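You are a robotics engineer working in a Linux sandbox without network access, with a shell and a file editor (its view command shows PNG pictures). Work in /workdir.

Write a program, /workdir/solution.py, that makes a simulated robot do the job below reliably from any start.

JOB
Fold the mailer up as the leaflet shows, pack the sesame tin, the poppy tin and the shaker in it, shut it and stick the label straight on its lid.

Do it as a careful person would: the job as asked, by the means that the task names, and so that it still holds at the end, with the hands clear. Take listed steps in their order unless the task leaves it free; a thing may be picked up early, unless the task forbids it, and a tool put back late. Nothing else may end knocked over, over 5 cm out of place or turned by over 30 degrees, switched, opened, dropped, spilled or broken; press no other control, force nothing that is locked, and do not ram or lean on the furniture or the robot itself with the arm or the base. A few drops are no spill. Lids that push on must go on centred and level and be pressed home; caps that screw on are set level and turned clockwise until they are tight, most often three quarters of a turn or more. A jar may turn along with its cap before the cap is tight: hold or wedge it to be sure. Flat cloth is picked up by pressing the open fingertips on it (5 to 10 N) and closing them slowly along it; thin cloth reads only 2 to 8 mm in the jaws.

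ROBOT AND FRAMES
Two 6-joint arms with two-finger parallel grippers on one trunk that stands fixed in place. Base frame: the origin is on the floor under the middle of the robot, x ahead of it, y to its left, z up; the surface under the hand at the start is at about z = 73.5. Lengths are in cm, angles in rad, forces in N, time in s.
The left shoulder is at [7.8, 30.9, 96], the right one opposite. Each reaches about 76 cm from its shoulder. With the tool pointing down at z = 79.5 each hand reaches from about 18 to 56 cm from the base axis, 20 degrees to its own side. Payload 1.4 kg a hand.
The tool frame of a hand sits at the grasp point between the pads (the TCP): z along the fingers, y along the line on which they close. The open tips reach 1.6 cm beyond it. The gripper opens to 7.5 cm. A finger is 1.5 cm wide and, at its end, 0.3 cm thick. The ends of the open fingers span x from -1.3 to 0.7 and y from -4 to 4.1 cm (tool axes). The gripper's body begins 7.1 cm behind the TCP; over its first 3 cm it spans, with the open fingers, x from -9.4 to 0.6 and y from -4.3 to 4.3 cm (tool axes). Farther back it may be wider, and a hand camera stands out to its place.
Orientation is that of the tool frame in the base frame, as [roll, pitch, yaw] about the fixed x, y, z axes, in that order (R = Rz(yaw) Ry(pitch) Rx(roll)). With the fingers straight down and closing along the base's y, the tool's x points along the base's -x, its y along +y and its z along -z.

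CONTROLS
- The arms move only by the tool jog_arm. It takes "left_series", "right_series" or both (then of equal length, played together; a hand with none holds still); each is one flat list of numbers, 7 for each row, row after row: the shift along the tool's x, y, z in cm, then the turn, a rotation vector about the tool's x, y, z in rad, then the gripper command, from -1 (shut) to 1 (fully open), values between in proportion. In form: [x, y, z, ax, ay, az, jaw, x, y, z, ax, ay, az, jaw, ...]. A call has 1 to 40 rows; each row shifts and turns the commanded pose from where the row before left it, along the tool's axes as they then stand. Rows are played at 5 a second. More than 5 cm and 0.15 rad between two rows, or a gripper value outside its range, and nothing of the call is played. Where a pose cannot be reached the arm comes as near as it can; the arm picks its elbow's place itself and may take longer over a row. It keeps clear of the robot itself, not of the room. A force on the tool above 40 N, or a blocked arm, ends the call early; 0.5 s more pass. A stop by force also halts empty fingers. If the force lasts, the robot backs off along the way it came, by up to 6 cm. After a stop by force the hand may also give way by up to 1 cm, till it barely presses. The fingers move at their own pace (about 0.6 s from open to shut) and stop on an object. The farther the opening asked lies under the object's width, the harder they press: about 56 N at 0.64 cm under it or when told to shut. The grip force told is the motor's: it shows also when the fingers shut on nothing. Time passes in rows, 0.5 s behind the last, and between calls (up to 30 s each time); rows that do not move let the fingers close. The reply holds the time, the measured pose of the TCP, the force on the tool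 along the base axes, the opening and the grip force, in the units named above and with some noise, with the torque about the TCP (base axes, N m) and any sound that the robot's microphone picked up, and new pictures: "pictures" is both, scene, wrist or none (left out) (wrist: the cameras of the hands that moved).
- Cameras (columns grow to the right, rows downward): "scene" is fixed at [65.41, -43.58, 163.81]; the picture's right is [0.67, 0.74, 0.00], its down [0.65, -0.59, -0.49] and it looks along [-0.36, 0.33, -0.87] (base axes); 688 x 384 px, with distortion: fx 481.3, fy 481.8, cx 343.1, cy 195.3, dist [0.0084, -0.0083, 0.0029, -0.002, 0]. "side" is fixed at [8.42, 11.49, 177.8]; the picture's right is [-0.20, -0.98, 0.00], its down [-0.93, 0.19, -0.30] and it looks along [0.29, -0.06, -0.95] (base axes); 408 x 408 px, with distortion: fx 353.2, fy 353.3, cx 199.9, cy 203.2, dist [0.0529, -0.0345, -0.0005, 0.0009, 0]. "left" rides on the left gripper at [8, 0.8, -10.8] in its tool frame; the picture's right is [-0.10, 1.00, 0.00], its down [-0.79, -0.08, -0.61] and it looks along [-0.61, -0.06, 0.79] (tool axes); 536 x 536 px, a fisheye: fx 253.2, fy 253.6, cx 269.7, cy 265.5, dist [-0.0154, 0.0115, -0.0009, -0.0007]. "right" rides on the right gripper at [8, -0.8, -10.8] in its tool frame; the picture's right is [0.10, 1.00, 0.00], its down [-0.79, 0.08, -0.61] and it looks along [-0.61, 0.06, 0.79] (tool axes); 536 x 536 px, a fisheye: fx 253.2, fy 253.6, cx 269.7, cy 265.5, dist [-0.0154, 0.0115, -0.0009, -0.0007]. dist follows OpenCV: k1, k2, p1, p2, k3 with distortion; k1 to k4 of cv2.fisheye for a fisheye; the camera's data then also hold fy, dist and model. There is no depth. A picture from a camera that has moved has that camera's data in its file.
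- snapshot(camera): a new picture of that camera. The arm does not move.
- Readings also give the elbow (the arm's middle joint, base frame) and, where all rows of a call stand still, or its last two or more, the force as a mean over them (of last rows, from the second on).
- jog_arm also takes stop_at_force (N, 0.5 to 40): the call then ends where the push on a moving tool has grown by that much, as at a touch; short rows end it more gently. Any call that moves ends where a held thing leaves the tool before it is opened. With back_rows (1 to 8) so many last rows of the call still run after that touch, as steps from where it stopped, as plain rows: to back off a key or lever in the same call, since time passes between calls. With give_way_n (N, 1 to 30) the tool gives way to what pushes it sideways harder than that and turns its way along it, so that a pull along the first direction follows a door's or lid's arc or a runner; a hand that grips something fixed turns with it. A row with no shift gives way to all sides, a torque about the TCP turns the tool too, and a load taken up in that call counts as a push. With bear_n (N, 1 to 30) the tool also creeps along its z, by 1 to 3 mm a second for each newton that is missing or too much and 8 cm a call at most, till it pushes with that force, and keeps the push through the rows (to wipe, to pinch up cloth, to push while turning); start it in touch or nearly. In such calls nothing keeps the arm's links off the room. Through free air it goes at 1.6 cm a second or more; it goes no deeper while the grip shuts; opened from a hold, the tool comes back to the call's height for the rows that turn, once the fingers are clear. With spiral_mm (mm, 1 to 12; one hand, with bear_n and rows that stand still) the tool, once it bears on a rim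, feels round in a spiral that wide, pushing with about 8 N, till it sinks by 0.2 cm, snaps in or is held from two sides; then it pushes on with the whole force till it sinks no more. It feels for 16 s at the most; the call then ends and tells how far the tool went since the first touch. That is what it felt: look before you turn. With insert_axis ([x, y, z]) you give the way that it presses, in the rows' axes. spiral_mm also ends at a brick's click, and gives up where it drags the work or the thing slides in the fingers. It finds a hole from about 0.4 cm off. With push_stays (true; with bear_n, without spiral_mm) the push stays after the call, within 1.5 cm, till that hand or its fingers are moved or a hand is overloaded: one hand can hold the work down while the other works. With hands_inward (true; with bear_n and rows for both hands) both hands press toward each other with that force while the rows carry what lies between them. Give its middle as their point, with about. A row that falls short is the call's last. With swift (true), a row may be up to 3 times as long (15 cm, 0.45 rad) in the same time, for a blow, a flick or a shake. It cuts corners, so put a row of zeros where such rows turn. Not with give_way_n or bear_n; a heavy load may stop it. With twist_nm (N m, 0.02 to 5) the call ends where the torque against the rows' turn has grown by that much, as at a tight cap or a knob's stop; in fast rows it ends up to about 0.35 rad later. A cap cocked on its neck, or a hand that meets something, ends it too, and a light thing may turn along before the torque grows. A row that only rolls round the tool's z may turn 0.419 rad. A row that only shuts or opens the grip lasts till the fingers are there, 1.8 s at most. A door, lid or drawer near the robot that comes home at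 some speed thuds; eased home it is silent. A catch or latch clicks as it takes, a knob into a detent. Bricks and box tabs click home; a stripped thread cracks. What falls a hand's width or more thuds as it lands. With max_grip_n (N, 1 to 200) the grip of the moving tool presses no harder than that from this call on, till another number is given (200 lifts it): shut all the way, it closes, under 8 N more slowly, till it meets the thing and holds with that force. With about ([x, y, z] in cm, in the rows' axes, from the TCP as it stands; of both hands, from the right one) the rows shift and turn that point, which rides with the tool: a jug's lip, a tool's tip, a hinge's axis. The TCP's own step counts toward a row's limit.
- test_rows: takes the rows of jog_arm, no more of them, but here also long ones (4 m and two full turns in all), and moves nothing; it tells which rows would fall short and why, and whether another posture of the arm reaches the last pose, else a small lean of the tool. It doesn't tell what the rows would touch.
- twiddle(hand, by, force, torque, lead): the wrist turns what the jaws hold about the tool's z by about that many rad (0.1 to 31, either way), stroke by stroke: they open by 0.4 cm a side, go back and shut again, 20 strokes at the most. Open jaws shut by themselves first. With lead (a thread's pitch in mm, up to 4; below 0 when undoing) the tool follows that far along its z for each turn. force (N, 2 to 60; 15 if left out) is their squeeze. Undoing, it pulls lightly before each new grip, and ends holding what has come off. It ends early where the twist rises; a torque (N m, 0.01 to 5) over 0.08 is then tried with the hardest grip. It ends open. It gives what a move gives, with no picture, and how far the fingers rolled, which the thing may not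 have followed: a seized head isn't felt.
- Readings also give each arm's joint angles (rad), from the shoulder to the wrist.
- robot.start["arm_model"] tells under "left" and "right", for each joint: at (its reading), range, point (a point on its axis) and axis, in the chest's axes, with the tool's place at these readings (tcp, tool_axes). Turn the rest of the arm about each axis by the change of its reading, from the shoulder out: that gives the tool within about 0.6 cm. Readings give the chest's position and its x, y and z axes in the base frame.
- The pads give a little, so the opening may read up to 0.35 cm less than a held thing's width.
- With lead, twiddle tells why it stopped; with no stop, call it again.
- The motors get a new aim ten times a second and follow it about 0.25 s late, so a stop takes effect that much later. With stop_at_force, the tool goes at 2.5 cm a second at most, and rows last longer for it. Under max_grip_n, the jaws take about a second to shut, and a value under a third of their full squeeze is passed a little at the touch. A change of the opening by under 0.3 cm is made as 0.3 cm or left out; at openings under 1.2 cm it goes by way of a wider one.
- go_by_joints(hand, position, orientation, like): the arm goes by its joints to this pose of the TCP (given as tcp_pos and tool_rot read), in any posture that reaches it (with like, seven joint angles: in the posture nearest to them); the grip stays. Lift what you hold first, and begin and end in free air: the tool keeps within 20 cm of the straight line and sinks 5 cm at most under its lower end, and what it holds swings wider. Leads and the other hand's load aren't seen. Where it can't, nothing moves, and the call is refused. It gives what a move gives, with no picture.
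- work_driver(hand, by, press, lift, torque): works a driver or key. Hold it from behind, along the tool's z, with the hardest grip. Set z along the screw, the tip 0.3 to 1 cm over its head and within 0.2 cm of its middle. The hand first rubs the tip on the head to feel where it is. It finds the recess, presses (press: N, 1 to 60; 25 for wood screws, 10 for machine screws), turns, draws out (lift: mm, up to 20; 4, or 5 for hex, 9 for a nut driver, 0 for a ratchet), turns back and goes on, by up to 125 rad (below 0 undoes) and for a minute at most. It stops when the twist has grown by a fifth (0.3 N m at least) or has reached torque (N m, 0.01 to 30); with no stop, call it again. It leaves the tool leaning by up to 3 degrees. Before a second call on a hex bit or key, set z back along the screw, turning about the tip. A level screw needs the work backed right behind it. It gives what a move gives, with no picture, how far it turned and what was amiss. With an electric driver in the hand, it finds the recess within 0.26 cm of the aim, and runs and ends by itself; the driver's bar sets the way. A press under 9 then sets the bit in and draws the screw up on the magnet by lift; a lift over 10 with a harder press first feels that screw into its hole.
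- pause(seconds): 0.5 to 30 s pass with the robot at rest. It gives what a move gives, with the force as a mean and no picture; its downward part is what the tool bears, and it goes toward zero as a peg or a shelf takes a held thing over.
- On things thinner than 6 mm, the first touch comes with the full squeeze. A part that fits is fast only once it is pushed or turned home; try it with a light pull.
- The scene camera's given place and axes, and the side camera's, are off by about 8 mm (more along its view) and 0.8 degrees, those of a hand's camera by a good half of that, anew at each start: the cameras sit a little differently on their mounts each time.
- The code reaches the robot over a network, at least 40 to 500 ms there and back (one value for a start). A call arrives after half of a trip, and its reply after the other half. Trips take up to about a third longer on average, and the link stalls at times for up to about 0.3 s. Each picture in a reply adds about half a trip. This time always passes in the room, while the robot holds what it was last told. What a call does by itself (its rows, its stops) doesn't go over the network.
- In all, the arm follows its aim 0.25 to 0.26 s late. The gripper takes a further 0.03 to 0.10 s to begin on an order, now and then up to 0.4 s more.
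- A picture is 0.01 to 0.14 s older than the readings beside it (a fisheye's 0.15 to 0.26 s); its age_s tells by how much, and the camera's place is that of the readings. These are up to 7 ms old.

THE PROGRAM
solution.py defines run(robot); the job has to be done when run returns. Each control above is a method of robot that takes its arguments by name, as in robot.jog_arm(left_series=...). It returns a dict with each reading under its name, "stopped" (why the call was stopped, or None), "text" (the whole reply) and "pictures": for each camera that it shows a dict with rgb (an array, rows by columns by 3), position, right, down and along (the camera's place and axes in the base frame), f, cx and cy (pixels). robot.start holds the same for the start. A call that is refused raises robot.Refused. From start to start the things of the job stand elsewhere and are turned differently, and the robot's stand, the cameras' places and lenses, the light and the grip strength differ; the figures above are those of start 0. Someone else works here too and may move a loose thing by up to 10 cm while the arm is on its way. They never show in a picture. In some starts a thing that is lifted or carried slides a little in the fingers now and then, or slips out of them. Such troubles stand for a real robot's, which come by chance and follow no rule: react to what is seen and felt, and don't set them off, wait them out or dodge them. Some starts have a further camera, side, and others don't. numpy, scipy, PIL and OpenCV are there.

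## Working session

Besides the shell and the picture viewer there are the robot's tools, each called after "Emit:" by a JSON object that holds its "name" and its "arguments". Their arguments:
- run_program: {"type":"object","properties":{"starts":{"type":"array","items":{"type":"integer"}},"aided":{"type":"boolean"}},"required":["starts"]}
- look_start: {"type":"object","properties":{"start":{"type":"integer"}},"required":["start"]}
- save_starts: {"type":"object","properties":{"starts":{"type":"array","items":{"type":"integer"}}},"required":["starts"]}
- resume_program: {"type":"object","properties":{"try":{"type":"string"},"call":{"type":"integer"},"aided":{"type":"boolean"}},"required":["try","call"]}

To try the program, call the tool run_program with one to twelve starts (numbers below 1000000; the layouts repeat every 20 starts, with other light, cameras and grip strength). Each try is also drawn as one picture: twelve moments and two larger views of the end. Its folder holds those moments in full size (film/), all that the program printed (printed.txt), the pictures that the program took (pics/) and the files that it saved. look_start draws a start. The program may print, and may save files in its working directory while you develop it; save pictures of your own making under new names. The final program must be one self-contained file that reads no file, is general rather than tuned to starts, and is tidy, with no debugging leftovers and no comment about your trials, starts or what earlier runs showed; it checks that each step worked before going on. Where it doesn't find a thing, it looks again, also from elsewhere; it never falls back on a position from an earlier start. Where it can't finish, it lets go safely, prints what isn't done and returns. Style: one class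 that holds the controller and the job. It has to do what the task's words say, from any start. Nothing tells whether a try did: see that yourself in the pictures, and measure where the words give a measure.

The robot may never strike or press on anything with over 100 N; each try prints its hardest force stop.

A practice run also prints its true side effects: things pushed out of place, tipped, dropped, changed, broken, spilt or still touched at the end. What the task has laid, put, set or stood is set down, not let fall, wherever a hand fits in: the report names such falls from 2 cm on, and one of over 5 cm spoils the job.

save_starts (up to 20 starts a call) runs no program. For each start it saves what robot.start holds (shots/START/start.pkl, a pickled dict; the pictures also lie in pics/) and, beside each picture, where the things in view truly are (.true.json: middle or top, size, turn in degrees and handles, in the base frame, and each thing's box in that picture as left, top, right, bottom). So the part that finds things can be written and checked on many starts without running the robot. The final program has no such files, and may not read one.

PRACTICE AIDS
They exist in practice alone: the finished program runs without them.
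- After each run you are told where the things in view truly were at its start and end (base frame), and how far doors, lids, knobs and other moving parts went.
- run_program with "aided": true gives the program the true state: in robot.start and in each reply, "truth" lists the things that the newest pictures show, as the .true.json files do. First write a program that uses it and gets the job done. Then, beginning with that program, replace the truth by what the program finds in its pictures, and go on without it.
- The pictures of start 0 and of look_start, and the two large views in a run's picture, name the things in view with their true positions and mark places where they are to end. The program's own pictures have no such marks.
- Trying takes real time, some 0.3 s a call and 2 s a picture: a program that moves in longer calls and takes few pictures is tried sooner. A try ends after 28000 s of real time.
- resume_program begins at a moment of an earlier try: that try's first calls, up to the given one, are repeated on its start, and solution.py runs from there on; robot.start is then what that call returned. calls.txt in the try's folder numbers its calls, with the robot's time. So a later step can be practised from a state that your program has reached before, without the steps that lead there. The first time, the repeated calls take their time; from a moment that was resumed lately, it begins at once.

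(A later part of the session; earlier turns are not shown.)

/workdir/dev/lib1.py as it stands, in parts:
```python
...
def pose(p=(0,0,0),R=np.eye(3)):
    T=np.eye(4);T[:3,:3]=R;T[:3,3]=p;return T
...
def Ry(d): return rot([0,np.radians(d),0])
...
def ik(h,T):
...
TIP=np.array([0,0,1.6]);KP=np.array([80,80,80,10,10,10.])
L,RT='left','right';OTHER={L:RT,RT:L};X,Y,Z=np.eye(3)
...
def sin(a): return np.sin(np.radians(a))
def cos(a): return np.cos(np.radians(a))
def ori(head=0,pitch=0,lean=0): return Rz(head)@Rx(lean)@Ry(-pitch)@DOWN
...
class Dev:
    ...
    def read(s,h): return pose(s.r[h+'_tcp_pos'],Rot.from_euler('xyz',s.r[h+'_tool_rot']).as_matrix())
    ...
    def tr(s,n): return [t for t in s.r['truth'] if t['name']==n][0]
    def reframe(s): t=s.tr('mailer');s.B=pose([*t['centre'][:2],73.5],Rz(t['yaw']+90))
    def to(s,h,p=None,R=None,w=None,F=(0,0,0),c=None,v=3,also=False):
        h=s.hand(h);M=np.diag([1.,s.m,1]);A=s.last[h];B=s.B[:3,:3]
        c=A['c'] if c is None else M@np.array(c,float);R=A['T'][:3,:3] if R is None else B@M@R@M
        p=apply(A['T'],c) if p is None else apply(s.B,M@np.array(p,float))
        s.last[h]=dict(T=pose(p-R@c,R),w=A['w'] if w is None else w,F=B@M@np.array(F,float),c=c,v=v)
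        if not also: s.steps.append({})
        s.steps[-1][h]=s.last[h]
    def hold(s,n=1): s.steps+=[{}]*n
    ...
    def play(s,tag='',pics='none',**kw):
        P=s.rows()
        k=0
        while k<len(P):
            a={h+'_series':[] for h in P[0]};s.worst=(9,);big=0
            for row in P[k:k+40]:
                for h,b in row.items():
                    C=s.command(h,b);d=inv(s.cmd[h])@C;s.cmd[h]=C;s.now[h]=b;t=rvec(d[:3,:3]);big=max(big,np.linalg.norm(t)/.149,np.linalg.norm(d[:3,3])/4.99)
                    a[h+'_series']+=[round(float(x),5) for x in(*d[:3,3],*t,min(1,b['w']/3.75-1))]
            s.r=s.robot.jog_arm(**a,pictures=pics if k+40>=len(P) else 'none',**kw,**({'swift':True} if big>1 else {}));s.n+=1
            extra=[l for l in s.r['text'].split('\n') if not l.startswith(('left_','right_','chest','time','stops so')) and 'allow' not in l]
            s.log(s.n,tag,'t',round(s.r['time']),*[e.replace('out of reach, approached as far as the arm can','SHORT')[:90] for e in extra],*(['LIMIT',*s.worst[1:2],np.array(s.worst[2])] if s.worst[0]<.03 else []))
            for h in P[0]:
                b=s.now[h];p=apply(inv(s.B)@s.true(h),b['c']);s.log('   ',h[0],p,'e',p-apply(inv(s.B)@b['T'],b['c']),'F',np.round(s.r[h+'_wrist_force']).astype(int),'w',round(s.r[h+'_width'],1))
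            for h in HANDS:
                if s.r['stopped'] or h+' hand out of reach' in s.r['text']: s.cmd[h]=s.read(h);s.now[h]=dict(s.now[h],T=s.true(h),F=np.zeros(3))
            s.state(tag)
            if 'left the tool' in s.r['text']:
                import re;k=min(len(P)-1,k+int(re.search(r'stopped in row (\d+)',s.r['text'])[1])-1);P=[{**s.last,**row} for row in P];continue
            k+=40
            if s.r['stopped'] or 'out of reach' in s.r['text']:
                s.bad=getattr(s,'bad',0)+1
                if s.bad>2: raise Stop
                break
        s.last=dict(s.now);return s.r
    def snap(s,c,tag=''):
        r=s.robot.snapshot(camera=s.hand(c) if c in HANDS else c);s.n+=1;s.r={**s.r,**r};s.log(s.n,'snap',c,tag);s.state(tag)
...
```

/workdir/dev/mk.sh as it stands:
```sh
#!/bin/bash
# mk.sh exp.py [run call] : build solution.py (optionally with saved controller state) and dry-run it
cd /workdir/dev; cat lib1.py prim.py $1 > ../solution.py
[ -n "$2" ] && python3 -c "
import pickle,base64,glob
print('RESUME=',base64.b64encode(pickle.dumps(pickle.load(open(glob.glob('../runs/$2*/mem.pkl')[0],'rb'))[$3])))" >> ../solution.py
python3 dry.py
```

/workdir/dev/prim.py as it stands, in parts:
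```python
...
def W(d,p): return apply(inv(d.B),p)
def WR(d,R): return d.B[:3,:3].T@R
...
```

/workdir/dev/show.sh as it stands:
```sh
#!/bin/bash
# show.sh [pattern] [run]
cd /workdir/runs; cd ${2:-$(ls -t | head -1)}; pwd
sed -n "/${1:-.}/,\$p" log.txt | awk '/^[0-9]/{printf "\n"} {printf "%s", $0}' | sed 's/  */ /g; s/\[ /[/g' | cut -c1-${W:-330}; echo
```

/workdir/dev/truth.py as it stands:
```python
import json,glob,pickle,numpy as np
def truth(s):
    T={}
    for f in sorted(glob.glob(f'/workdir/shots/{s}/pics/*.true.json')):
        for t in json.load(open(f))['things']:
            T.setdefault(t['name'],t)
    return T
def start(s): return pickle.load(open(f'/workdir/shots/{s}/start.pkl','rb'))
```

```bash
cd /workdir/dev; cat e19.py; cat dry.py; cat pv2.py
```

```text
def need(d,name,lo,cam='scene'):
    if not any(t['name']=='mailer '+name for t in d.r['truth']): d.snap(cam)
    t=[t for t in d.r['truth'] if t['name']=='mailer '+name]
    if t and t[0]['now']<lo and hasattr(d.robot,'test_rows'): d.snap('scene');raise Stop
def backears(d):
    for d.m in(1,-1):
        pin(d,(8,-5),ori(0,10,15),F=16);d.play('pin');d.reframe()
        lift(d,(8,10.48),(0,1),5.32,ori(0,0,-8),1,F=7,T=.8,top=36)
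        flat(d,(8,10.48),(0,1),5.32,lambda b:ori(0,3,-b),1,tag='ear')
        unpin(d);d.to(RT,[8,-12,10])
    d.m=1
def backT(a): return pose([5.65,0,.14],Ry(-a))
def baseT(a): return pose([5.65,0,.14],Ry(a))@pose([-5.65,0,-.14])
def tipped(d,rest):
    if not hasattr(d.robot,'test_rows'): return rest
    t=d.tr('mailer');d.B=pose([*t['centre'][:2],73.5],Rz(t['yaw']+90))@pose([-5.65+5.65*cos(t['tilt']),0,0]);return t['tilt']
def earbeta(d,p0=-21,p1=59):
    R=ori(0,p0);p=np.array([2.8,10.48,2.3]);at=lambda a,up=0,**k:d.to(L,apply(backT(a),p)+up*Z,Ry(-a)@R,c=TIP,**k)
    d.to(L,apply(backT(0),p+6*Z),ori(0,-10),4,c=TIP);at(0);d.hold();d.to(L,w=0);d.hold(2);d.play('pinch')
    for a in np.linspace(0,p1-p0,6)[1:]: at(a,F=-a/12*Z)
    d.hold(22);d.play('earbeta')
    for a in(60,45,30,15,0): at(a)
    at(0,F=-2*Z);d.play('free','scene')
def front(d,s0,to=(35,4,0),v=2.5,r=3.6):
    def at(s,A,r=r,**k): T=pose(apply(baseT(s),[-5.65,0,.14]),Ry(A-90));d.to(RT,apply(T,[0,v,r]),T[:3,:3]@ori(90,35),c=TIP,**k)
    e=lambda s:apply(baseT(s),[-11.4,v,.14]);R=ori(90,35);c=[0,3,1.6]
    d.to(RT,[-4,-14,18],ori(60,25),6,c=c);d.to(RT,e(s0)+[-1.2,0,2.5],R);d.to(RT,e(s0)+[-1.2,0,-2.2],v=2)
    for s in(s0,50,60,72): d.to(RT,e(s)-2.2*Z,v=1.2)
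    d.play('pushed','scene');d.to(RT,e(72)-2.3*Z+.3*X,w=0,c=TIP);d.hold(3);d.play('grab')
    if d.r['right_width']<.1 and hasattr(d.robot,'test_rows'): d.snap('scene');raise Stop
    d.to(L,w=3);d.hold(3);d.to(L,[10,11,9],ori(0,-8));d.to(L,[9,24,14],ori(0,10));at(85,95,F=-7*Z+2*X);at(97,105,F=-10*Z+4*X);d.hold(20);d.play('over','scene')
    at(70,88);at(45,85);at(22,85);at(0,88,F=-3*Z);d.play('down')
    d.B=pose([to[0],to[1],73.5],Rz(to[2]));at(0,70)
    for A in(90,110,125,139): at(0,A,F=-A/14*Z)
    d.hold();d.play('roll','both');d.reframe()
    def press(a,T=0,off=0,phi=0,r=4.3): n=np.array([-sin(a),0,-cos(a)]);d.to(L,np.array([-5.65-r*cos(a),9,.14+r*sin(a)])+(.35+off)*n,ori(-25,14,-13),0,c=TIP,F=T*np.array([sin(phi),0,-cos(phi)]),v=2)
    press(135,off=5);press(135,off=1);press(135);press(137,14,phi=18);at(0,139,F=-2*Z,also=True);d.play('take')
    press(143,18,phi=15);at(0,139,w=2.5,also=True);at(0,132,r=7.5);d.play('out');d.to(RT,[-3,-8,12],ori(90,25))
    press(152,24,phi=10);d.hold(12);d.play('press')
    press(135,10,phi=20);press(115,5,phi=30);press(95,off=.5);press(85,off=2);d.to(L,[-9,15,9],ori(-60,20));d.play('free','scene');d.reframe();need(d,'front wall',70)
def holdwall(d,v=-5):
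    p=np.array([-5.65,v,3]);R=ori(90,25);d.to(RT,p-6*R[:,2],R,4,c=TIP);d.to(RT,p);d.hold();d.to(RT,w=0);d.hold(2);d.to(RT,F=-5*Z)
def letwall(d):
    d.to(RT);d.to(RT,w=3);d.hold(3);d.to(RT,[-5.65,-8,9]);d.to(RT,[-4,-18,12],ori(40,15))
def frontear(d):
    R=ori(-90,38);n=lambda e:np.array([cos(e),-sin(e),0]);at=lambda e:np.array([-5.65+3.6*sin(e),10.48+3.6*cos(e),3])-.6*n(e)
    def go(p,w,**k): d.to(L,p,R,w,c=[0,w/2,1.6],**k)
    go(at(-35)+6*Z,0);go(at(-35),0)
    for e in(0,25,50,75,100,120): go(at(e),max(0,at(e)[0]+6.6),F=n(e),v=1.2)
    go([-3.2,7.4,3],2.8,v=1);go([-5.4,7,3],0);d.hold(2);d.play('sweep')
def frontears(d):
    holdwall(d);d.B=pose([40,8,73.5]);d.to(RT,[-5.65,-5,3.3],ori(90,25),v=1);d.to(RT,[-5.65,-5,3],F=-3*Z);d.play('hold');d.reframe()
    frontear(d);d.to(L,F=-3*Z);d.to(RT);d.to(RT,w=3);d.hold(2);d.to(RT,[-5.65,-8,9]);d.m=-1;frontear(d)
    for d.m in(1,-1): d.to(L,[-3.3,9,3],w=5.5,c=TIP);d.hold(2);d.to(L,[-3.5,12.5,3.5]);d.to(L,[-4,16,11]);d.to(L,[-6,26,16],ori(-45,15),4)
    d.play('free','scene');d.reframe()
def pol(a,r,o=(10.83,.14)): return np.array([0,o[0]+r*cos(a),o[1]+r*sin(a)])
def rock(d,top=47):
    def at(a,z=2.6,**k): T=pose([0,-10.83,0],Rx(a))@pose([0,10.83,0]);d.to(RT,apply(T,[-5.65,-5,z]),T[:3,:3]@ori(90,5),c=TIP,**k)
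    at(0,9,w=4);at(0);d.hold();d.to(RT,w=0);d.hold(2)
    for a in np.linspace(0,top,4)[1:]: at(a,F=-2*Z)
    d.hold(10);d.play('rock')
    for a in np.linspace(top,0,4)[1:]: at(a)
    d.to(RT,w=3);d.hold(2);at(0,9);d.to(RT,[-6,-28,18],ori(30,15));d.play('free');d.reframe()
def holdback(d,a0=29,a1=88):
    R=ori(0,-34);p=np.array([2.2,-10.48,2.4]);at=lambda a,**k:d.to(RT,apply(backT(a),p),Ry(-a)@R,c=TIP,**k)
    d.to(RT,apply(backT(a0),p)+7*Z-X,Ry(-a0-8)@R,4,c=TIP);at(a0);d.hold();d.to(RT,w=0);d.hold(2);d.play('earpinch')
    for a in np.linspace(a0,a1,5)[1:]: at(a,F=-(a-a0)/6*Z)
    d.play('holdback','both')
def roll(d,u=0,P=30,r=3.4):
    A=(10.83,5.93)
    def at(p,w,lean,P=P,**k): d.to(L,p+u*X,ori(0,P,-lean),w,c=[0,-w/2,1.6],**k)
    at(pol(42,19),0,22,10);at(pol(7,13.3),0,22,10);at(pol(8,11.2),0,28,10,v=1)
    for a in(20,35,50,65,80,88): at(pol(a,np.interp(a,[10,65],[11,5.8+r])),np.interp(a,[40,80],[0,6.5]),np.interp(a,[10,50],[28,45]),np.interp(a,[10,50],[10,P]),F=-a/50*Y,v=1.2)
    d.play('upright','both');need(d,d.hand(L)+' outer wall',70)
    for b in(15,30,45,60,75,90): at(pol(86+b,r,A),6.5,45,F=(1.5+b/90)*pol(175+b,1,(0,0)),v=.8)
    def at(y,z,w,lean,**k): d.to(L,[u,y,z],ori(0,P,-lean),w,c=[0,w/2,1.6],**k)
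    at(11.2,3.3,4.8,40);at(11.1,3.1,3.8,28,F=-1*Z);at(11.1,2.6,3.4,14,F=-1*Z);at(11.1,1.9,3.2,0,F=-1*Z);d.play('half')
    at(11,1.9,1.6,0);d.to(L,[u,10.5,1.9],w=0,c=TIP);d.hold(2);d.play('squeeze')
    d.hold(2);d.to(L,[u,10.5,1],F=-18*Z,v=.2);d.hold(2);d.play('slide',max_grip_n=6)
    d.to(L);d.to(L,w=3);d.hold(2);d.to(L,[u,10.5,3]);d.play('open','both',max_grip_n=200)
def job(d):
    holdwall(d,-2.5);d.B=pose([42,8,73.5]);d.to(RT,[-5.65,-2.5,3.3],ori(90,25),v=1);d.to(RT,[-5.65,-2.5,3]);letwall(d);d.play('move','scene');d.reframe()
    holdback(d,40);d.reframe();roll(d);d.to(L,w=0);d.hold(2);d.to(L,F=-5*Z)
    d.to(RT);d.to(RT,w=3);d.hold(2);d.to(RT,[0,-10.5,10],ori(0,40));d.play('swap','scene');d.reframe();d.m=-1;roll(d)
    d.to(RT,w=3);d.hold(2);both(d,[-1,10.5,9]);both(d,[-3,20,13],ori(0,20));d.play('free','both')
"""dry run of ../solution.py with a perfect robot: checks limits, table / plate / hand-hand clearance"""
import sys,os,pickle,importlib.util,numpy as np
from scipy.spatial import cKDTree
from lib1 import *
from truth import start,truth
def cyl(c,ax,r,h,n=12,m=3):
    ax=np.array(ax,float);a=np.cross(ax,[.3,.5,.8]);a/=np.linalg.norm(a);b=np.cross(ax,a)
    return np.array([np.array(c)+r*(np.cos(t)*a+np.sin(t)*b)+z*ax for t in np.linspace(0,6.283,n,endpoint=False) for z in np.linspace(-h,h,m)])
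def box(lo,hi,n=4): return np.stack(np.meshgrid(*[np.linspace(a,b,n) for a,b in zip(lo,hi)]),-1).reshape(-1,3)
def parts(h,T,w):
    f=[]
    for z in np.linspace(1.6,-5,12):
        x0=np.interp(-z,[-1.6,1,2.8,3.3,5],[-.4,-3,-6,-8.5,-8.5]);t=.15+.32*(1.6-z)
        f+=[(x,sg*y,z) for x in np.linspace(x0,.6,5) for y in(w/2,min(w/2+t,6)) for sg in(1,-1)]
    q,_=ik(h,T);s=SIGN[h];R1=rot([0,0,-s*q[0]]);R2=R1@rot([0,q[1],0]);R3=R2@rot([0,q[2]-np.pi/2,0]);R4=R3@rot([0,q[3],0])
    P2=np.array([6,30*s,96])+R1@[2,0,0]+R2@[0,0,26.4];P3=P2+R3@[24.5,0,6];W=P3+R4@[7.4,0,0]
    return dict(finger=apply(T,f),body=apply(T,np.r_[box([-9.5,-4.3,-10],[.6,4.3,-6.8]),cyl([-4.4,0,-12],Z,2.9,3)]),cam=apply(T,box([6.5,-1.8+.8*s,-14.2],[10.1,1.8+.8*s,-10.6],3)),
        wrist=np.r_[cyl(W+R4@[0,0,4],R4[:,2],3.2,3.5),cyl(P3,R4[:,1],3.2,3.5),cyl((P2+P3)/2,(P3-P2)/25.2,3,12.6,m=8)])
class Fake:
    class Refused(Exception): pass
    def __init__(s,n,at=None):
        s.start=at or start(n);s.start.setdefault('truth',list(truth(n).values()));s.r=dict(s.start);s.n=0;s.hist=[]
        s.T={h:pose(s.r[h+'_tcp_pos'],Rot.from_euler('xyz',s.r[h+'_tool_rot']).as_matrix()) for h in HANDS};s.r.update(text='',stopped=None)
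    def jog_arm(s,swift=False,**k):
        rows={h:np.reshape(k[h+'_series'],(-1,7)) for h in HANDS if h+'_series' in k};n=len(next(iter(rows.values())));s.n+=1
        for i in range(n):
            for h in rows:
                r=rows[h][i];assert np.linalg.norm(r[:3])<=5*(3 if swift else 1) and np.linalg.norm(r[3:6])<=.15*(3 if swift else 1),r
                s.T[h]=s.T[h]@pose(r[:3],rot(r[3:6]));s.r[h+'_width']=(r[6]+1)*3.75
                s.r[h+'_tcp_pos']=s.T[h][:3,3];s.r[h+'_tool_rot']=Rot.from_matrix(s.T[h][:3,:3]).as_euler('xyz')
        s.r['time']+=n*.2+.7;return dict(s.r)
    def snapshot(s,camera): s.n+=1;return dict(s.r)
    def pause(s,seconds): s.n+=1;return dict(s.r)
def check(now,P):
    w={}
    def note(k,v): w[k]=min(w.get(k,99),v)
    cur=dict(now)
    for row in P[::2]+P[-1:]:
        cur.update(row);G={h:parts(h,cur[h]['C'],cur[h]['w']) for h in HANDS}
        for h in row:
            for k,p in G[h].items():
                if k!='finger': note(h[0]+k+'-table',parts(h,cur[h]['T'],cur[h]['w'])[k][:,2].min()-73.5)
                note(h[0]+k+'-plate',np.linalg.norm(np.maximum(0,np.c_[p[:,0]-16.2,p[:,2]-86.5,79-p[:,2]]),axis=1).min())
                if k!='cam': note(h[0]+k+'-mast',np.linalg.norm(np.maximum(0,np.c_[p[:,0]-13.1,abs(p[:,1])-8]),axis=1).min())
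        for a,p in G[L].items():
            t=cKDTree(p)
            for b,q in G[RT].items(): note(a+'-'+b,t.query(q)[0].min())
    return ' '.join(f'{k}:{v:.1f}' for k,v in w.items() if v<1.3)
if __name__=='__main__':
    sp=importlib.util.spec_from_file_location('sol','/workdir/solution.py');m=importlib.util.module_from_spec(sp);sp.loader.exec_module(m)
    os.makedirs('/tmp/dry',exist_ok=True);os.chdir('/tmp/dry')
    rows=m.Dev.rows;play=m.Dev.play
    def r2(s):
        P=rows(s);sv=dict(s.q),dict(s.drag);s.worst=(9,);C=lambda row:{h:dict(b,C=s.command(h,b)) for h,b in row.items()}
        s.warn=check(C(s.now),[C(r) for r in P]);s.q,s.drag=sv;return P
    def p2(s,tag='',*a,**k):
        r=play(s,tag,*a,**k)
        if s.warn: print(s.n,tag,s.warn)
        return r
    m.Dev.rows=r2;m.Dev.play=p2;true=m.Dev.true;m.Dev.true=lambda s,h:s.now[h]['T'] if hasattr(s,'now') else true(s,h)
    m.Dev.reframe=lambda s:None;tr=m.Dev.tr;m.Dev.tr=lambda s,n:dict(now=45) if n.startswith('mailer ') else tr(s,n)
    f=Fake(int(sys.argv[1]) if len(sys.argv)>1 else 16);m.run(f);print('calls',f.n,'time',round(f.r['time']));os.system('grep LIMIT log.txt')
"""pv2.py run cam:idx ... : one row of pictures"""
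import sys,glob,os,cv2,numpy as np
d=glob.glob(f'/workdir/runs/{sys.argv[1]}*')[0] if sys.argv[1]!='-' else max(glob.glob('/workdir/runs/*'),key=os.path.getmtime);ims=[];S=int(os.environ.get('S',440))
for a in sys.argv[2:]:
    cam,i=a.split(':');f=sorted(glob.glob(d+'/film/*.png') if cam=='film' else glob.glob(d+f'/pics/*{cam}.png'))[int(i)];im=cv2.imread(f)
    if cam=='scene': im=im[10:290,240:520]
    im=cv2.resize(im,(S,S),interpolation=cv2.INTER_CUBIC);cv2.putText(im,os.path.basename(f)[:3],(5,20),0,.6,(0,255,255),2);ims.append(im)
n=min(3,len(ims));ims+=[ims[0]*0]*(-len(ims)%n)
cv2.imwrite('/workdir/dev/v.png',np.vstack([np.hstack(ims[i:i+n]) for i in range(0,len(ims),n)]))
```

```bash
cd /workdir/dev; python3 pv2.py 046 right:-1 left:-1 scene:-1; ls ../runs/046*/ ../runs/046*/film; ls ../start0/pics
```

```text
../runs/046_start16/:
calls.txt
film
film.png
keep.pkl
log.txt
mem.pkl
pics
printed.txt
solution.py

../runs/046_start16/film:
00_147s.png
01_155s.png
02_168s.png
03_198s.png
04_213s.png
05_219s.png
06_225s.png
07_236s.png
08_240s.png
09_257s.png
10_260s.png
11_260s.png
000_left.json
000_left.png
000_right.json
000_right.png
000_scene.json
000_scene.png
000_side.json
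000_side.png
```

View /workdir/dev/v.png

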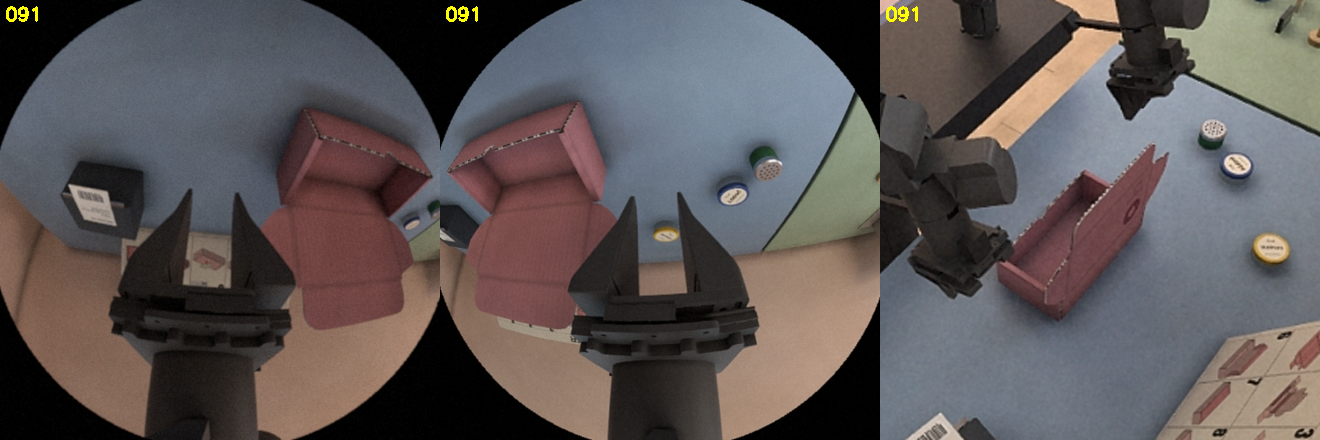

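View /workdir/start0/pics/000_scene.png

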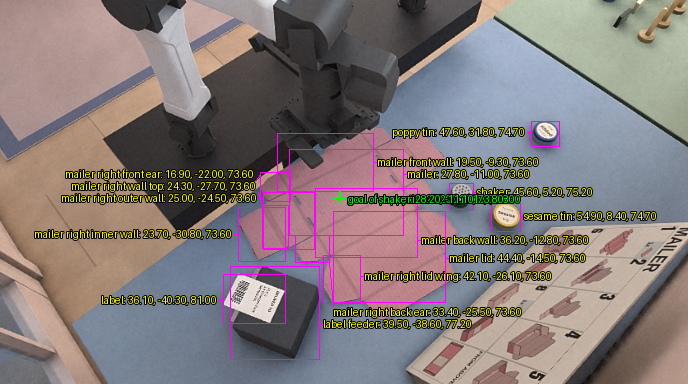

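```bash
cd /workdir/dev; cat > f3.py <<'E'
from lib1 import *
M=np.diag([1.,-1,1])
for cx in(36,42,46):
  for cy in(0,8,14):
    for name,f in(('camlow',lambda t:ori(-90,t)),('camtop',lambda t:ori(90,-t))):
      row=[]
      for t in(30,40,50,60,70,80):
        ms=[]
        for h,m in((L,np.eye(3)),(RT,M)):
          R=m@f(t)@m;ms.append(min(ik(h,pose(np.array([cx,cy,73.5])+m@np.array(p)-R@TIP,R))[1] for p in([7,14,13],[3,10,13],[5.6,7,13])))
        row.append('%5.2f/%5.2f'%tuple(ms))
      print(cx,cy,name,*row)
E
python3 f3.py; python3 -c "
from truth import *
import json
t=truth(16)
for k in t:
    if 'label' in k or 'inside' in k or 'tin' in k or 'shak' in k: print(t[k])
for i in range(20):
    t=truth(i);l=t.get('label');print(i,l['centre'],l['yaw'],t['label feeder']['centre'],t['label feeder']['yaw'])
"
```

```text
36 0 camlow  0.69/ 0.69  0.75/ 0.75  0.67/ 0.67  0.49/ 0.49  0.31/ 0.31  0.14/ 0.14
36 0 camtop  0.17/ 0.17  0.21/ 0.21  0.22/ 0.22  0.21/ 0.21  0.14/ 0.14 -0.12/-0.12
36 8 camlow  0.57/ 0.74  0.48/ 0.89  0.36/ 0.73  0.19/ 0.55 -0.05/ 0.38 -0.47/ 0.22
36 8 camtop  0.42/-0.04  0.49/-0.04  0.53/-0.07  0.44/-0.14  0.26/-0.30 -0.06/-0.62
36 14 camlow  0.39/ 0.59  0.27/ 0.91  0.12/ 0.78 -0.07/ 0.62 -0.33/ 0.47 -0.68/ 0.34
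36 14 camtop  0.47/-0.17  0.41/-0.19  0.31/-0.24  0.18/-0.33 -0.03/-0.50 -0.31/-0.76
42 0 camlow  0.53/ 0.53  0.60/ 0.60  0.65/ 0.65  0.49/ 0.49  0.31/ 0.31  0.14/ 0.14
42 0 camtop  0.22/ 0.22  0.24/ 0.24  0.26/ 0.26  0.25/ 0.25  0.19/ 0.19 -0.05/-0.05
42 8 camlow  0.44/ 0.42  0.43/ 0.67  0.38/ 0.71  0.23/ 0.54  0.01/ 0.36 -0.40/ 0.20
42 8 camtop  0.43/ 0.02  0.44/ 0.03  0.40/-0.00  0.30/-0.07  0.11/-0.23 -0.26/-0.55
42 14 camlow  0.34/ 0.13  0.28/ 0.42  0.17/ 0.70 -0.01/ 0.59 -0.26/ 0.44 -0.66/ 0.30
42 14 camtop  0.34/-0.10  0.27/-0.11  0.17/-0.16  0.02/-0.25 -0.23/-0.42 -0.66/-0.71
46 0 camlow  0.36/ 0.36  0.46/ 0.46  0.52/ 0.52  0.49/ 0.49  0.31/ 0.31  0.14/ 0.14
46 0 camtop  0.24/ 0.24  0.27/ 0.27  0.28/ 0.28  0.27/ 0.27  0.22/ 0.22 -0.01/-0.01
46 8 camlow  0.31/ 0.08  0.30/ 0.32  0.26/ 0.54  0.16/ 0.53 -0.05/ 0.35 -0.59/ 0.19
46 8 camtop  0.33/ 0.06  0.31/ 0.06  0.26/ 0.04  0.15/-0.03 -0.06/-0.18 -0.58/-0.51
46 14 camlow  0.21/-0.19  0.14/ 0.08  0.03/ 0.34 -0.16/ 0.58 -0.58/ 0.42 -0.88/ 0.28
46 14 camtop  0.19/-0.06  0.12/-0.07 -0.01/-0.12 -0.23/-0.21 -0.50/-0.38 -0.75/-0.67
{'name': 'sesame tin', 'centre': [66.3, 25.2, 74.7], 'size': [5.4, 5.4, 2.4], 'yaw': -146.0, 'tilt': 0, 'foot_top_z': [73.5, 75.9], 'box': [256, 314, 284, 340]}
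{'name': 'mailer inside', 'top': [28.7, -1.7, 73.8], 'size': [17.2, 8.6], 'yaw': -89.0}
{'name': 'poppy tin', 'centre': [54.9, 18.0, 74.7], 'size': [5.4, 5.4, 2.4], 'yaw': -46.0, 'tilt': 0, 'foot_top_z': [73.5, 75.9], 'box': [212, 266, 246, 299]}
{'name': 'shaker', 'centre': [45.6, 27.9, 75.2], 'size': [4.4, 4.4, 3.4], 'yaw': 151.0, 'tilt': 0, 'foot_top_z': [73.5, 76.9], 'box': [281, 219, 314, 256]}
{'name': 'label', 'centre': [48.3, -29.9, 81.0], 'size': [6.0, 9.0, 0.0], 'yaw': -102.0, 'tilt': 0, 'foot_top_z': [80.9, 81.1], 'box': [-12, 241, 17, 285]}
0 [36.1, -40.3, 81.0] -63.0 [39.5, -38.6, 77.2] -63.0Traceback (most recent call last):
  File "<string>", line 8, in <module>
    t=truth(i);l=t.get('label');print(i,l['centre'],l['yaw'],t['label feeder']['centre'],t['label feeder']['yaw'])
                                                             ~^^^^^^^^^^^^^^^^
KeyError: 'label feeder'
```

```bash
cd /workdir/dev; cat > e20.py <<'E'
def pack(d,name,v,u=0,P=20):
    if not any(t['name']==name for t in d.r['truth']): d.snap('scene')
    t=d.tr(name);p=np.array(t['centre']);p[2]=73.5+2.1;az=np.degrees(np.arctan2(p[1]-30,p[0]-6));c=[-.4,0,0];D=t['size'][0]
    d.to(L,W(d,p+9*Z),WR(d,ori(az,P)),7.5,c=c,v=4);d.to(L,W(d,p),v=2);d.hold();d.to(L,w=D-1.5);d.hold(2);d.to(L,W(d,p+9*Z))
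    R=ori(-90,P);d.to(L,[u-4,20,11.5],R);d.to(L,[u-1,v,11.5]);d.play('carry','both');d.to(L,[u,v,4],v=2);d.to(L,[u,v,2.3],v=.7);d.hold();d.to(L,w=D+.7);d.hold(3);d.play('put');d.to(L,[u,v,9]);d.to(L,[u-2,v,11]);d.to(L,[u-4,22,11.5]);d.play('out','scene');d.reframe()
def lidT(a): return pose([5.65,0,5.94],Ry(-a))
def wing(d,R,z,also):
    n=lambda e:np.array([-cos(e),-sin(e),0]);at=lambda e:np.array([5.65-3.2*sin(e),9.73+3.2*cos(e),z])-.6*n(e)
    P=[(at(-35)+[0,6,3],0,0*X,3),(at(-35),0,0*X,2)]+[(at(e),max(0,6.7-at(e)[0]),n(e),1.2) for e in(0,25,50,75,100,120)]+[([3.5,7.3,z],2.7,0*X,1),([5.4,7,z],0,0*X,1)]
    return [dict(p=p,R=R,w=w,F=F,v=v,c=[0,-np.sign(R[0,1])*w/2,1.6]) for p,w,F,v in P]
def wings(d):
    d.to(L,[0,24,18],ori(0,0),0);d.to(RT,[0,-22,16],ori(60,30),0,also=True)
    d.to(L,[8,22,18],ori(90,-30),0);d.to(RT,[8,-22,17],ori(90,50),0,also=True)
    for a,b in zip(wing(d,ori(90,-48),12,0),wing(d,ori(-90,60),13.5,1)):
        d.m=1;d.to(L,**a);d.m=-1;d.to(L,**b,also=True)
    d.m=1;d.hold(20);d.play('wings','both')
def flap(d,top=130):
    d.to(RT,[4,-8.5,13.5],w=5.5,c=TIP);d.hold(2);d.to(RT,[4,-13,14]);d.to(RT,[8,-14,21],ori(90,50),0)
    at=lambda a,off=.45:np.array([5.65-3.8*sin(a)+off*cos(a),-6,16.94+3.8*cos(a)+off*sin(a)])
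    d.to(RT,at(0,2.5))
    for a in np.linspace(0,top,8): d.to(RT,at(a),F=3*(at(a,0)-at(a,1)),v=1)
    d.hold(5);d.play('flap','both')
    for a in(100,70): d.to(RT,at(a,1))
    d.to(RT,at(60,2)+[0,-7,2]);d.to(RT,[-12,-12,16],ori(90,40))
    d.to(L,[4,8.5,12],w=5.5,c=TIP);d.hold(2);d.to(L,[4,14,14]);d.to(L,[9,14,16],ori(90,-30),0);d.play('free','both');d.reframe()
def job(d):
    pack(d,'sesame tin',-5.7,P=28);pack(d,'poppy tin',.4);pack(d,'shaker',6)
    wings(d);flap(d);d.snap('side')
E
./mk.sh e20.py 046 65
```

```text
66 carry t 9  LIMIT left [ 0.1  1.3  0.2  1.1  1.6 -0. ]
calls 17 time 76
```

```bash
cd /workdir/dev; sed -i "s/    pack(d,'sesame tin',-5.7,P=28)/    stage(d,'sesame tin',(54,29),38);pack(d,'sesame tin',-5.7)/" e20.py; ./mk.sh e20.py 046 65
```

```text
67 carry t 17  LIMIT left [ 0.1  1.3  0.2  1.2  1.6 -0. ]
calls 17 time 83
```

Emit:
{"name": "resume_program", "arguments": {"try": "046_start16", "call": 65, "aided": true}}

```text
start 16: the program ran to its end; ended at 339 s after 16 calls; force stops 0; side effects: none; picture: runs/047_start16/film.png
truly, at the start (base frame, cm): mailer middle [28.3, -1.7, 73.6], turned -89.0 degrees; sesame tin middle [66.3, 25.2, 74.7], turned -146.0 degrees; mailer inside top [28.7, -1.7, 73.8], turned -89.0 degrees; poppy tin middle [54.9, 18.0, 74.7], turned -46.0 degrees; shaker middle [45.6, 27.9, 75.2], turned 151.0 degrees; label middle [48.3, -29.9, 81.0], turned -102.0 degrees; mailer left inner wall middle [27.8, 18.5, 73.6], turned to 0.0 degrees (shut 90.0, open 0.0); mailer left wall top middle [27.9, 15.3, 73.6], turned to 0.0 degrees (shut 90.0, open 0.0); mailer left back ear middle [36.4, 11.5, 73.6], turned to 0.0 degrees (shut 90.0, open 0.0); mailer left outer wall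 middle [28.0, 12.1, 73.6], turned to 0.0 degrees (shut 90.0, open 0.0); mailer left lid wing middle [45.0, 10.5, 73.6], turned to 0.0 degrees (shut 90.0, open 0.0); mailer right outer wall middle [28.6, -15.4, 73.6], turned to 0.0 degrees (shut 90.0, open 0.0); mailer right front ear middle [20.2, -14.9, 73.6], turned to -0.0 degrees (shut 90.0, open 0.0); mailer front wall middle [19.8, -1.9, 73.6], turned to -0.0 degrees (shut 90.0, open 0.0); mailer right wall top middle [28.7, -18.7, 73.6], turned to 0.0 degrees (shut 90.0, open 0.0); mailer left front ear middle [19.6, 11.1, 73.6], turned to -0.0 degrees (shut 90.0, open 0.0)
truly, at the end (base frame, cm): mailer middle [42.4, 5.4, 73.6], turned -105.0 degrees; sesame tin middle [42.3, -0.6, 75.0], turned 123.0 degrees; mailer inside top [42.8, 5.3, 73.8], turned -105.0 degrees; poppy tin middle [43.3, 4.9, 75.0], turned -121.0 degrees; shaker middle [42.9, 11.0, 75.5], turned 53.0 degrees; label middle [48.3, -29.9, 81.0], turned -102.0 degrees; mailer left lid wing middle [51.3, 15.3, 85.0], turned to -1.4 degrees (shut 90.0, open 0.0); mailer left wall top middle [45.1, 15.6, 79.5], turned to 84.3 degrees (shut 90.0, open 0.0); mailer left outer wall middle [45.2, 15.9, 76.6], turned to 89.5 degrees (shut 90.0, open 0.0); mailer left inner wall middle [45.0, 15.2, 76.7], turned to 94.9 degrees (shut 90.0, open 0.0); mailer tuck flap middle [48.5, 3.8, 93.0], turned to -1.1 degrees (shut 90.0, open 0.0); mailer lid middle [48.2, 3.9, 84.9], turned to -1.3 degrees (shut 90.0, open 0.0); mailer right wall top middle [39.7, -4.7, 79.5], turned to 86.0 degrees (shut 90.0, open 0.0); mailer right lid wing middle [45.1, -7.5, 85.0], turned to 0.1 degrees (shut 90.0, open 0.0); mailer right front ear middle [36.6,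 -3.9, 76.4], turned to 89.5 degrees (shut 90.0, open 0.0); mailer right outer wall middle [39.6, -5.1, 76.6], turned to 89.5 degrees (shut 90.0, open 0.0)
truly, parts that move: mailer left inner wall turns from 90 (shut) to 0 (open) degrees: 0 at the start, 0 to 110 on the way, 94.9 at the end; mailer left wall top turns from 90 (shut) to 0 (open) degrees: 0 at the start, 0 to 98.9 on the way, 84.3 at the end; mailer left back ear turns from 90 (shut) to 0 (open) degrees: 0 at the start, 0 to 90.1 on the way, 89.5 at the end; mailer left outer wall turns from 90 (shut) to 0 (open) degrees: 0 at the start, 0 to 90.4 on the way, 89.5 at the end; mailer left lid wing turns from 90 (shut) to 0 (open) degrees: 0 at the start, -1.4 to 0.1 on the way, -1.4 at the end; mailer right outer wall turns from 90 (shut) to 0 (open) degrees: 0 at the start, 0 to 90.3 on the way, 89.5 at the end; mailer right front ear turns from 90 (shut) to 0 (open) degrees: -0 at the start, -0 to 99.7 on the way, 89.5 at the end; mailer front wall turns from 90 (shut) to 0 (open) degrees: -0 at the start, -0 to 89.4 on the way, 89.4 at the end
```

```bash
cd /workdir/dev; ./show.sh; python3 pv2.py - scene:-4 scene:-3 scene:-2 scene:-1 right:-1 side:-1
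```

```text
/workdir/runs/047_start16

66 stage t 269 l [12. 21.8 11.2] e [-0.1 -0.1 0.1] F [5 -1 -3] w 7.5 
67 carry t 278 l [-1.3 -5.8 11. ] e [-0.3 -0.1 -0.5] F [-9 6 -1] w 5.2 BW=89 FW=89 L=0
68 put t 281 the left forearm leant on something, up to 6 N l [0.4 -6.1 2.4] e [0.4 -0.4 0.1] F [2 -1 2] w 6.0 BW=88 L=-8 M=[41.5,7.5,73.8]-2/2
69 out t 285 l [-4.2 22. 11.5] e [-0.2 -0. 0. ] F [4 1 0] w 6.0 M=[41.4,7.6,73.6]-2/0
70 carry t 294 l [-1.3 21.8 11.2] e [-0.5 -0.2 -0.2] F [6 0 0] w 5.2 
71 carry t 296 l [-1.4 0.4 11.2] e [-0.4 0. -0.3] F [-9 6 -1] w 5.2 BW=89 L=-1 TF=-1
72 put t 300 the left forearm leant on something, up to 9 N l [1.2 -0.2 3.2] e [1.2 -0.6 0.9] F [-2 1 3] w 6.1 L=-4 M=[41.8,7.7,74.2]-3/6
73 out t 303 l [-4.3 21.8 11.2] e [-0.3 -0.2 -0.3] F [-3 -1 -1] w 6.1 M=[41.6,7.8,73.6]-3/0
74 carry t 312 l [-1.9 24.1 11.1] e [-0.3 -0.2 -0.3] F [-1 -1 0] w 4.3 
75 carry t 314 l [-1. 5.6 11.3] e [-0. -0.4 -0.2] F [-5 3 0] w 4.3 L=0
76 put t 318 the left forearm leant on something, up to 11 N l [1.7 5.4 2.7] e [1.7 -0.6 0.4] F [4 -1 1] w 5.0 BW=87 L=-9 M=[41.6,7.8,74.0]-4/4
77 out t 320 l [-4.5 21.8 11.3] e [-0.5 -0.2 -0.2] F [1 -1 -2] w 5.0 M=[41.9,8.0,73.6]-5/0
78 wings t 325 left hand SHORT: row 20 (row 20: joint 4 at its end (1 is at the shoulder); short by 0.3 c LIMIT left [-0.2 1.1 0.6 1.7 1.2 0.8] l [0.5 25.6 16.6] e [-2.2 14.5 4.6] F [-3 -1 0] w 0.0 r [1. -22.8 15.7] e [-1.8 -11.7 2.2] F [0 0 2] w 0.0 
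79 flap t 332 r [3. -20. 14.2] e [0.5 -14. -0.6] F [-2 -1 -1] w 0.0 
80 free t 339 LIMIT left [-0.1 0.9 0.9 1.5 1.4 0.4] l [8.8 13.9 15.7] e [-0.2 -0.1 -0.3] F [15 3 0] w 0.0 r [-12.8 -18.6 19.1] e [-0.8 -6.6 3.1] F [2 2 1] w 0.0 L=-1 LLW=-1 M=[42.4,5.4,73.6]-15/0
81 snap side 
```

View /workdir/dev/v.png

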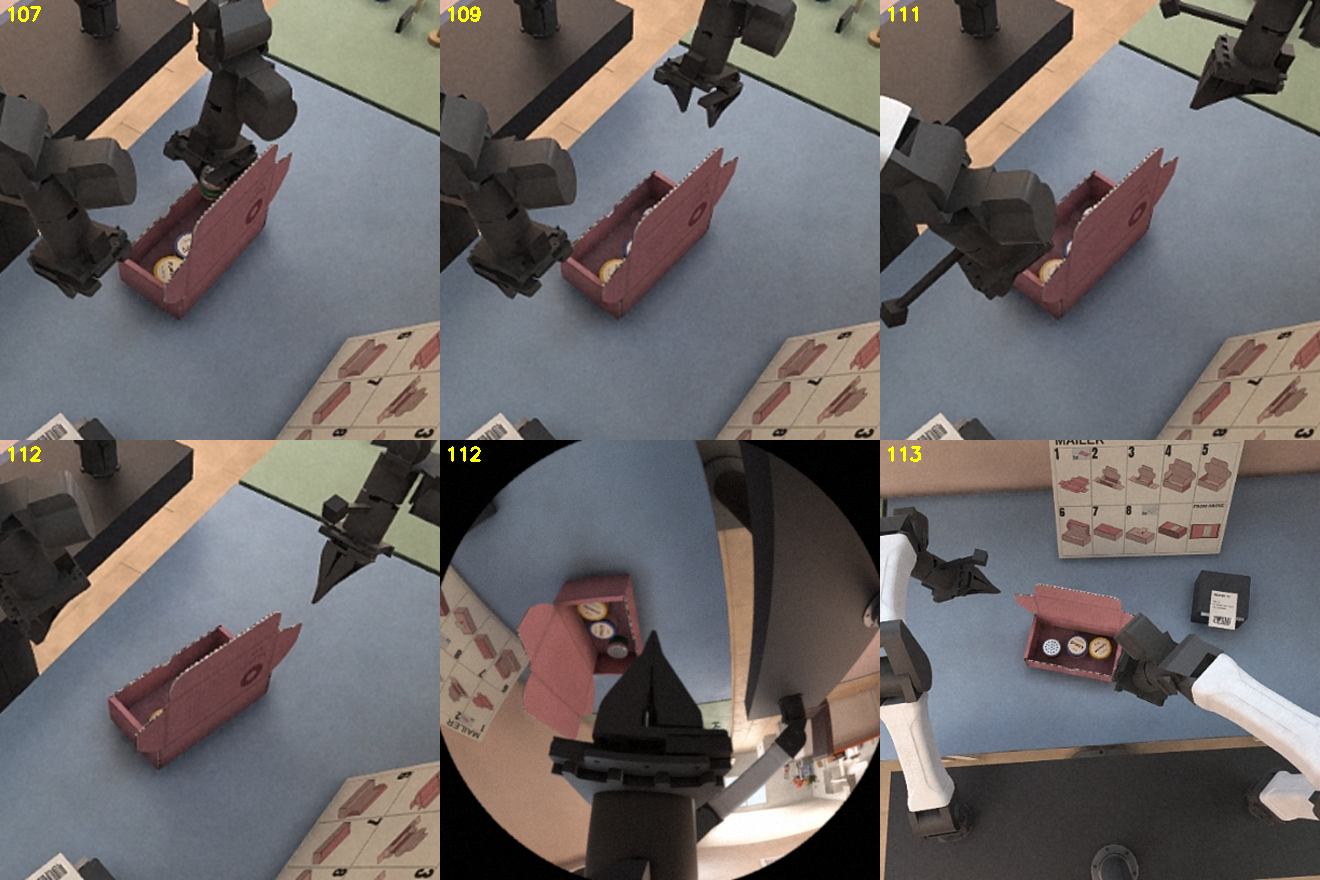

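```bash
cd /workdir/dev
sed -i 's/if s.worst\[0\]<.03/if s.worst[0]<.12/' lib1.py
python3 - <<'E'
s=open('e20.py').read()
s=s.replace("R=ori(-90,P);","R=Ry(-10)@ori(-90,P);").replace("[u,v,2.3]","[u,v,2.7]").replace("def pack(d,name,v,u=0,","def pack(d,name,v,u=.1,")
s=s.replace("d.to(L,[0,24,18],ori(0,0),0)","d.to(L,[-2,23,12],Ry(-10)@ori(0,0),0)").replace("d.to(L,[8,22,18],ori(90,-30),0)","d.to(L,[6,20,12],Ry(-10)@ori(90,-35),0)").replace("at(-35)+[0,6,3]","at(-35)+[0,5,0]").replace("d.to(L,[9,14,16],ori(90,-30),0)","d.to(L,[9,14,14],Ry(-10)@ori(90,-35),0)")
s=s.replace("def job(d):\n","def job(d):\n    d.bad=2\n")
open('e20.py','w').write(s)
E
./mk.sh e20.py 046 65
```

```text
67 carry t 17  LIMIT left [ 0.1  1.3  0.2  1.2  1.6 -0. ]
calls 17 time 82
```

Emit:
{"name": "resume_program", "arguments": {"try": "046_start16", "call": 65, "aided": true}}

```text
start 16: the program ran to its end; ended at 347 s after 17 calls; force stops 0; side effects: none; picture: runs/048_start16/film.png
truly, at the start (base frame, cm): mailer middle [28.3, -1.7, 73.6], turned -89.0 degrees; sesame tin middle [66.3, 25.2, 74.7], turned -146.0 degrees; mailer inside top [28.7, -1.7, 73.8], turned -89.0 degrees; poppy tin middle [54.9, 18.0, 74.7], turned -46.0 degrees; shaker middle [45.6, 27.9, 75.2], turned 151.0 degrees; label middle [48.3, -29.9, 81.0], turned -102.0 degrees; mailer left inner wall middle [27.8, 18.5, 73.6], turned to 0.0 degrees (shut 90.0, open 0.0); mailer left wall top middle [27.9, 15.3, 73.6], turned to 0.0 degrees (shut 90.0, open 0.0); mailer left back ear middle [36.4, 11.5, 73.6], turned to 0.0 degrees (shut 90.0, open 0.0); mailer left outer wall middle [28.0, 12.1, 73.6], turned to 0.0 degrees (shut 90.0, open 0.0); mailer left lid wing middle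 [45.0, 10.5, 73.6], turned to 0.0 degrees (shut 90.0, open 0.0); mailer right outer wall middle [28.6, -15.4, 73.6], turned to 0.0 degrees (shut 90.0, open 0.0); mailer right front ear middle [20.2, -14.9, 73.6], turned to -0.0 degrees (shut 90.0, open 0.0); mailer front wall middle [19.8, -1.9, 73.6], turned to -0.0 degrees (shut 90.0, open 0.0); mailer right wall top middle [28.7, -18.7, 73.6], turned to 0.0 degrees (shut 90.0, open 0.0); mailer left front ear middle [19.6, 11.1, 73.6], turned to -0.0 degrees (shut 90.0, open 0.0)
truly, at the end (base frame, cm): mailer middle [35.1, 7.4, 73.6], turned -89.0 degrees; sesame tin middle [35.9, 1.5, 75.0], turned 132.0 degrees; mailer inside top [35.5, 7.4, 73.8], turned -89.0 degrees; poppy tin middle [35.7, 7.8, 75.0], turned -120.0 degrees; shaker middle [35.0, 13.5, 75.5], turned 64.0 degrees; label middle [48.3, -29.9, 81.0], turned -102.0 degrees; mailer left lid wing middle [40.2, 19.3, 85.0], turned to 1.4 degrees (shut 90.0, open 0.0); mailer right wall top middle [35.3, -3.1, 79.5], turned to 85.9 degrees (shut 90.0, open 0.0); mailer right lid wing middle [40.5, -4.4, 85.0], turned to 1.4 degrees (shut 90.0, open 0.0); mailer right outer wall middle [35.3, -3.4, 76.6], turned to 89.5 degrees (shut 90.0, open 0.0); mailer right inner wall middle [35.3, -2.7, 76.6], turned to 93.3 degrees (shut 90.0, open 0.0); mailer lid middle [40.4, 7.5, 84.9], turned to 1.5 degrees (shut 90.0, open 0.0); mailer tuck flap middle [40.1, 7.5, 93.0], turned to -0.1 degrees (shut 90.0, open 0.0); mailer left wall top middle [35.0, 17.9, 79.5], turned to 84.3 degrees (shut 90.0, open 0.0); mailer front wall middle [29.4, 7.3, 76.5], turned to 89.4 degrees (shut 90.0, open 0.0); mailer left outer wall middle [35.0, 18.3, 76.6],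 turned to 89.5 degrees (shut 90.0, open 0.0)
truly, parts that move: mailer left inner wall turns from 90 (shut) to 0 (open) degrees: 0 at the start, 0 to 94.9 on the way, 94.9 at the end; mailer left wall top turns from 90 (shut) to 0 (open) degrees: 0 at the start, 0 to 84.3 on the way, 84.3 at the end; mailer left back ear turns from 90 (shut) to 0 (open) degrees: 0 at the start, 0 to 0 on the way, 0 at the end; mailer left outer wall turns from 90 (shut) to 0 (open) degrees: 0 at the start, 0 to 89.5 on the way, 89.5 at the end; mailer left lid wing turns from 90 (shut) to 0 (open) degrees: 0 at the start, 0 to 3.1 on the way, 1.4 at the end; mailer right outer wall turns from 90 (shut) to 0 (open) degrees: 0 at the start, 0 to 89.5 on the way, 89.5 at the end; mailer right front ear turns from 90 (shut) to 0 (open) degrees: -0 at the start, -0 to 89.5 on the way, 89.5 at the end; mailer front wall turns from 90 (shut) to 0 (open) degrees: -0 at the start, -0 to 89.4 on the way, 89.4 at the end
```

```bash
cd /workdir/dev; ./show.sh; python3 pv2.py - scene:-3 scene:-2 scene:-1 left:-1 right:-1 side:-1
```

```text
/workdir/runs/048_start16

66 stage t 269 l [12. 21.5 11.2] e [-0.1 -0.4 0.1] F [3 0 -4] w 7.5 L=0
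67 carry t 278 l [-1.1 -5.8 11.2] e [-0.2 -0.1 -0.3] F [-5 4 -1] w 5.2 BW=89 FW=89
68 put t 281 l [0.1 -5.8 2.7] e [-0. -0.1 0. ] F [0 0 2] w 6.0 L=-1 M=[41.0,7.4,73.6]-2/0
69 out t 285 l [-4.2 22. 11.3] e [-0.3 0. -0.2] F [-2 -2 -1] w 6.0 
70 carry t 294 l [-1.2 21.8 11.1] e [-0.5 -0.3 -0.3] F [4 0 -2] w 5.2 
71 carry t 296 l [-1.4 0.5 11.2] e [-0.5 0.1 -0.3] F [-5 4 -1] w 5.2 
72 put t 300 l [0.2 0.3 2.8] e [0.1 -0.1 0.1] F [-1 0 2] w 6.1 L=-2 M=[40.7,7.5,73.6]-1/0
73 out t 302 l [-4.2 21.8 11.1] e [-0.3 -0.2 -0.4] F [-2 -2 0] w 6.1 
74 carry t 312 l [-1.2 24. 11.1] e [-0.4 -0.3 -0.2] F [2 1 -1] w 4.2 
75 carry t 314 l [-1. 5.6 11.3] e [-0.1 -0.4 -0.2] F [-1 2 -1] w 4.2 L=-1
76 put t 317 l [-0.3 6. 2.7] e [-0.4 0. -0. ] F [0 1 2] w 5.0 L=-2 M=[40.6,7.5,73.6]0/0
77 out t 320 l [-4.4 21.8 11.2] e [-0.5 -0.2 -0.3] F [4 -1 -1] w 5.0 L=-1
78 wings t 329 l [2.1 10. 12.1] e [-0.3 -0.5 0.1] F [-2 0 0] w 4.0 r [2.2 -10.2 13.5] e [-0.3 0.2 -0. ] F [-3 -2 1] w 4.0 L=3 LLW=3 M=[36.8,7.4,73.6]0/0 RLW=2
79 wings t 335 l [5.2 6.7 12.1] e [-0.2 -0.3 0.1] F [-2 -1 0] w 0.0 r [5.2 -7. 13.3] e [-0.2 -0. -0.2] F [-2 -1 0] w 0.0 BW=91 L=1 LLW=1 M=[36.6,7.5,73.6]0/0 RLW=1
80 flap t 342 r [3. -7. 13.5] e [0.5 -1. -1.4] F [-2 0 0] w 0.0 L=2 M=[35.9,7.3,73.6]-4/0
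81 free t 347 l [9.1 13.9 14. ] e [0.1 -0.1 0. ] F [-8 -3 -2] w 0.0 r [-12.2 -12. 15.8] e [-0.2 0. -0.2] F [1 0 0] w 0.0 M=[35.1,7.4,73.6]1/0
82 snap side 
```

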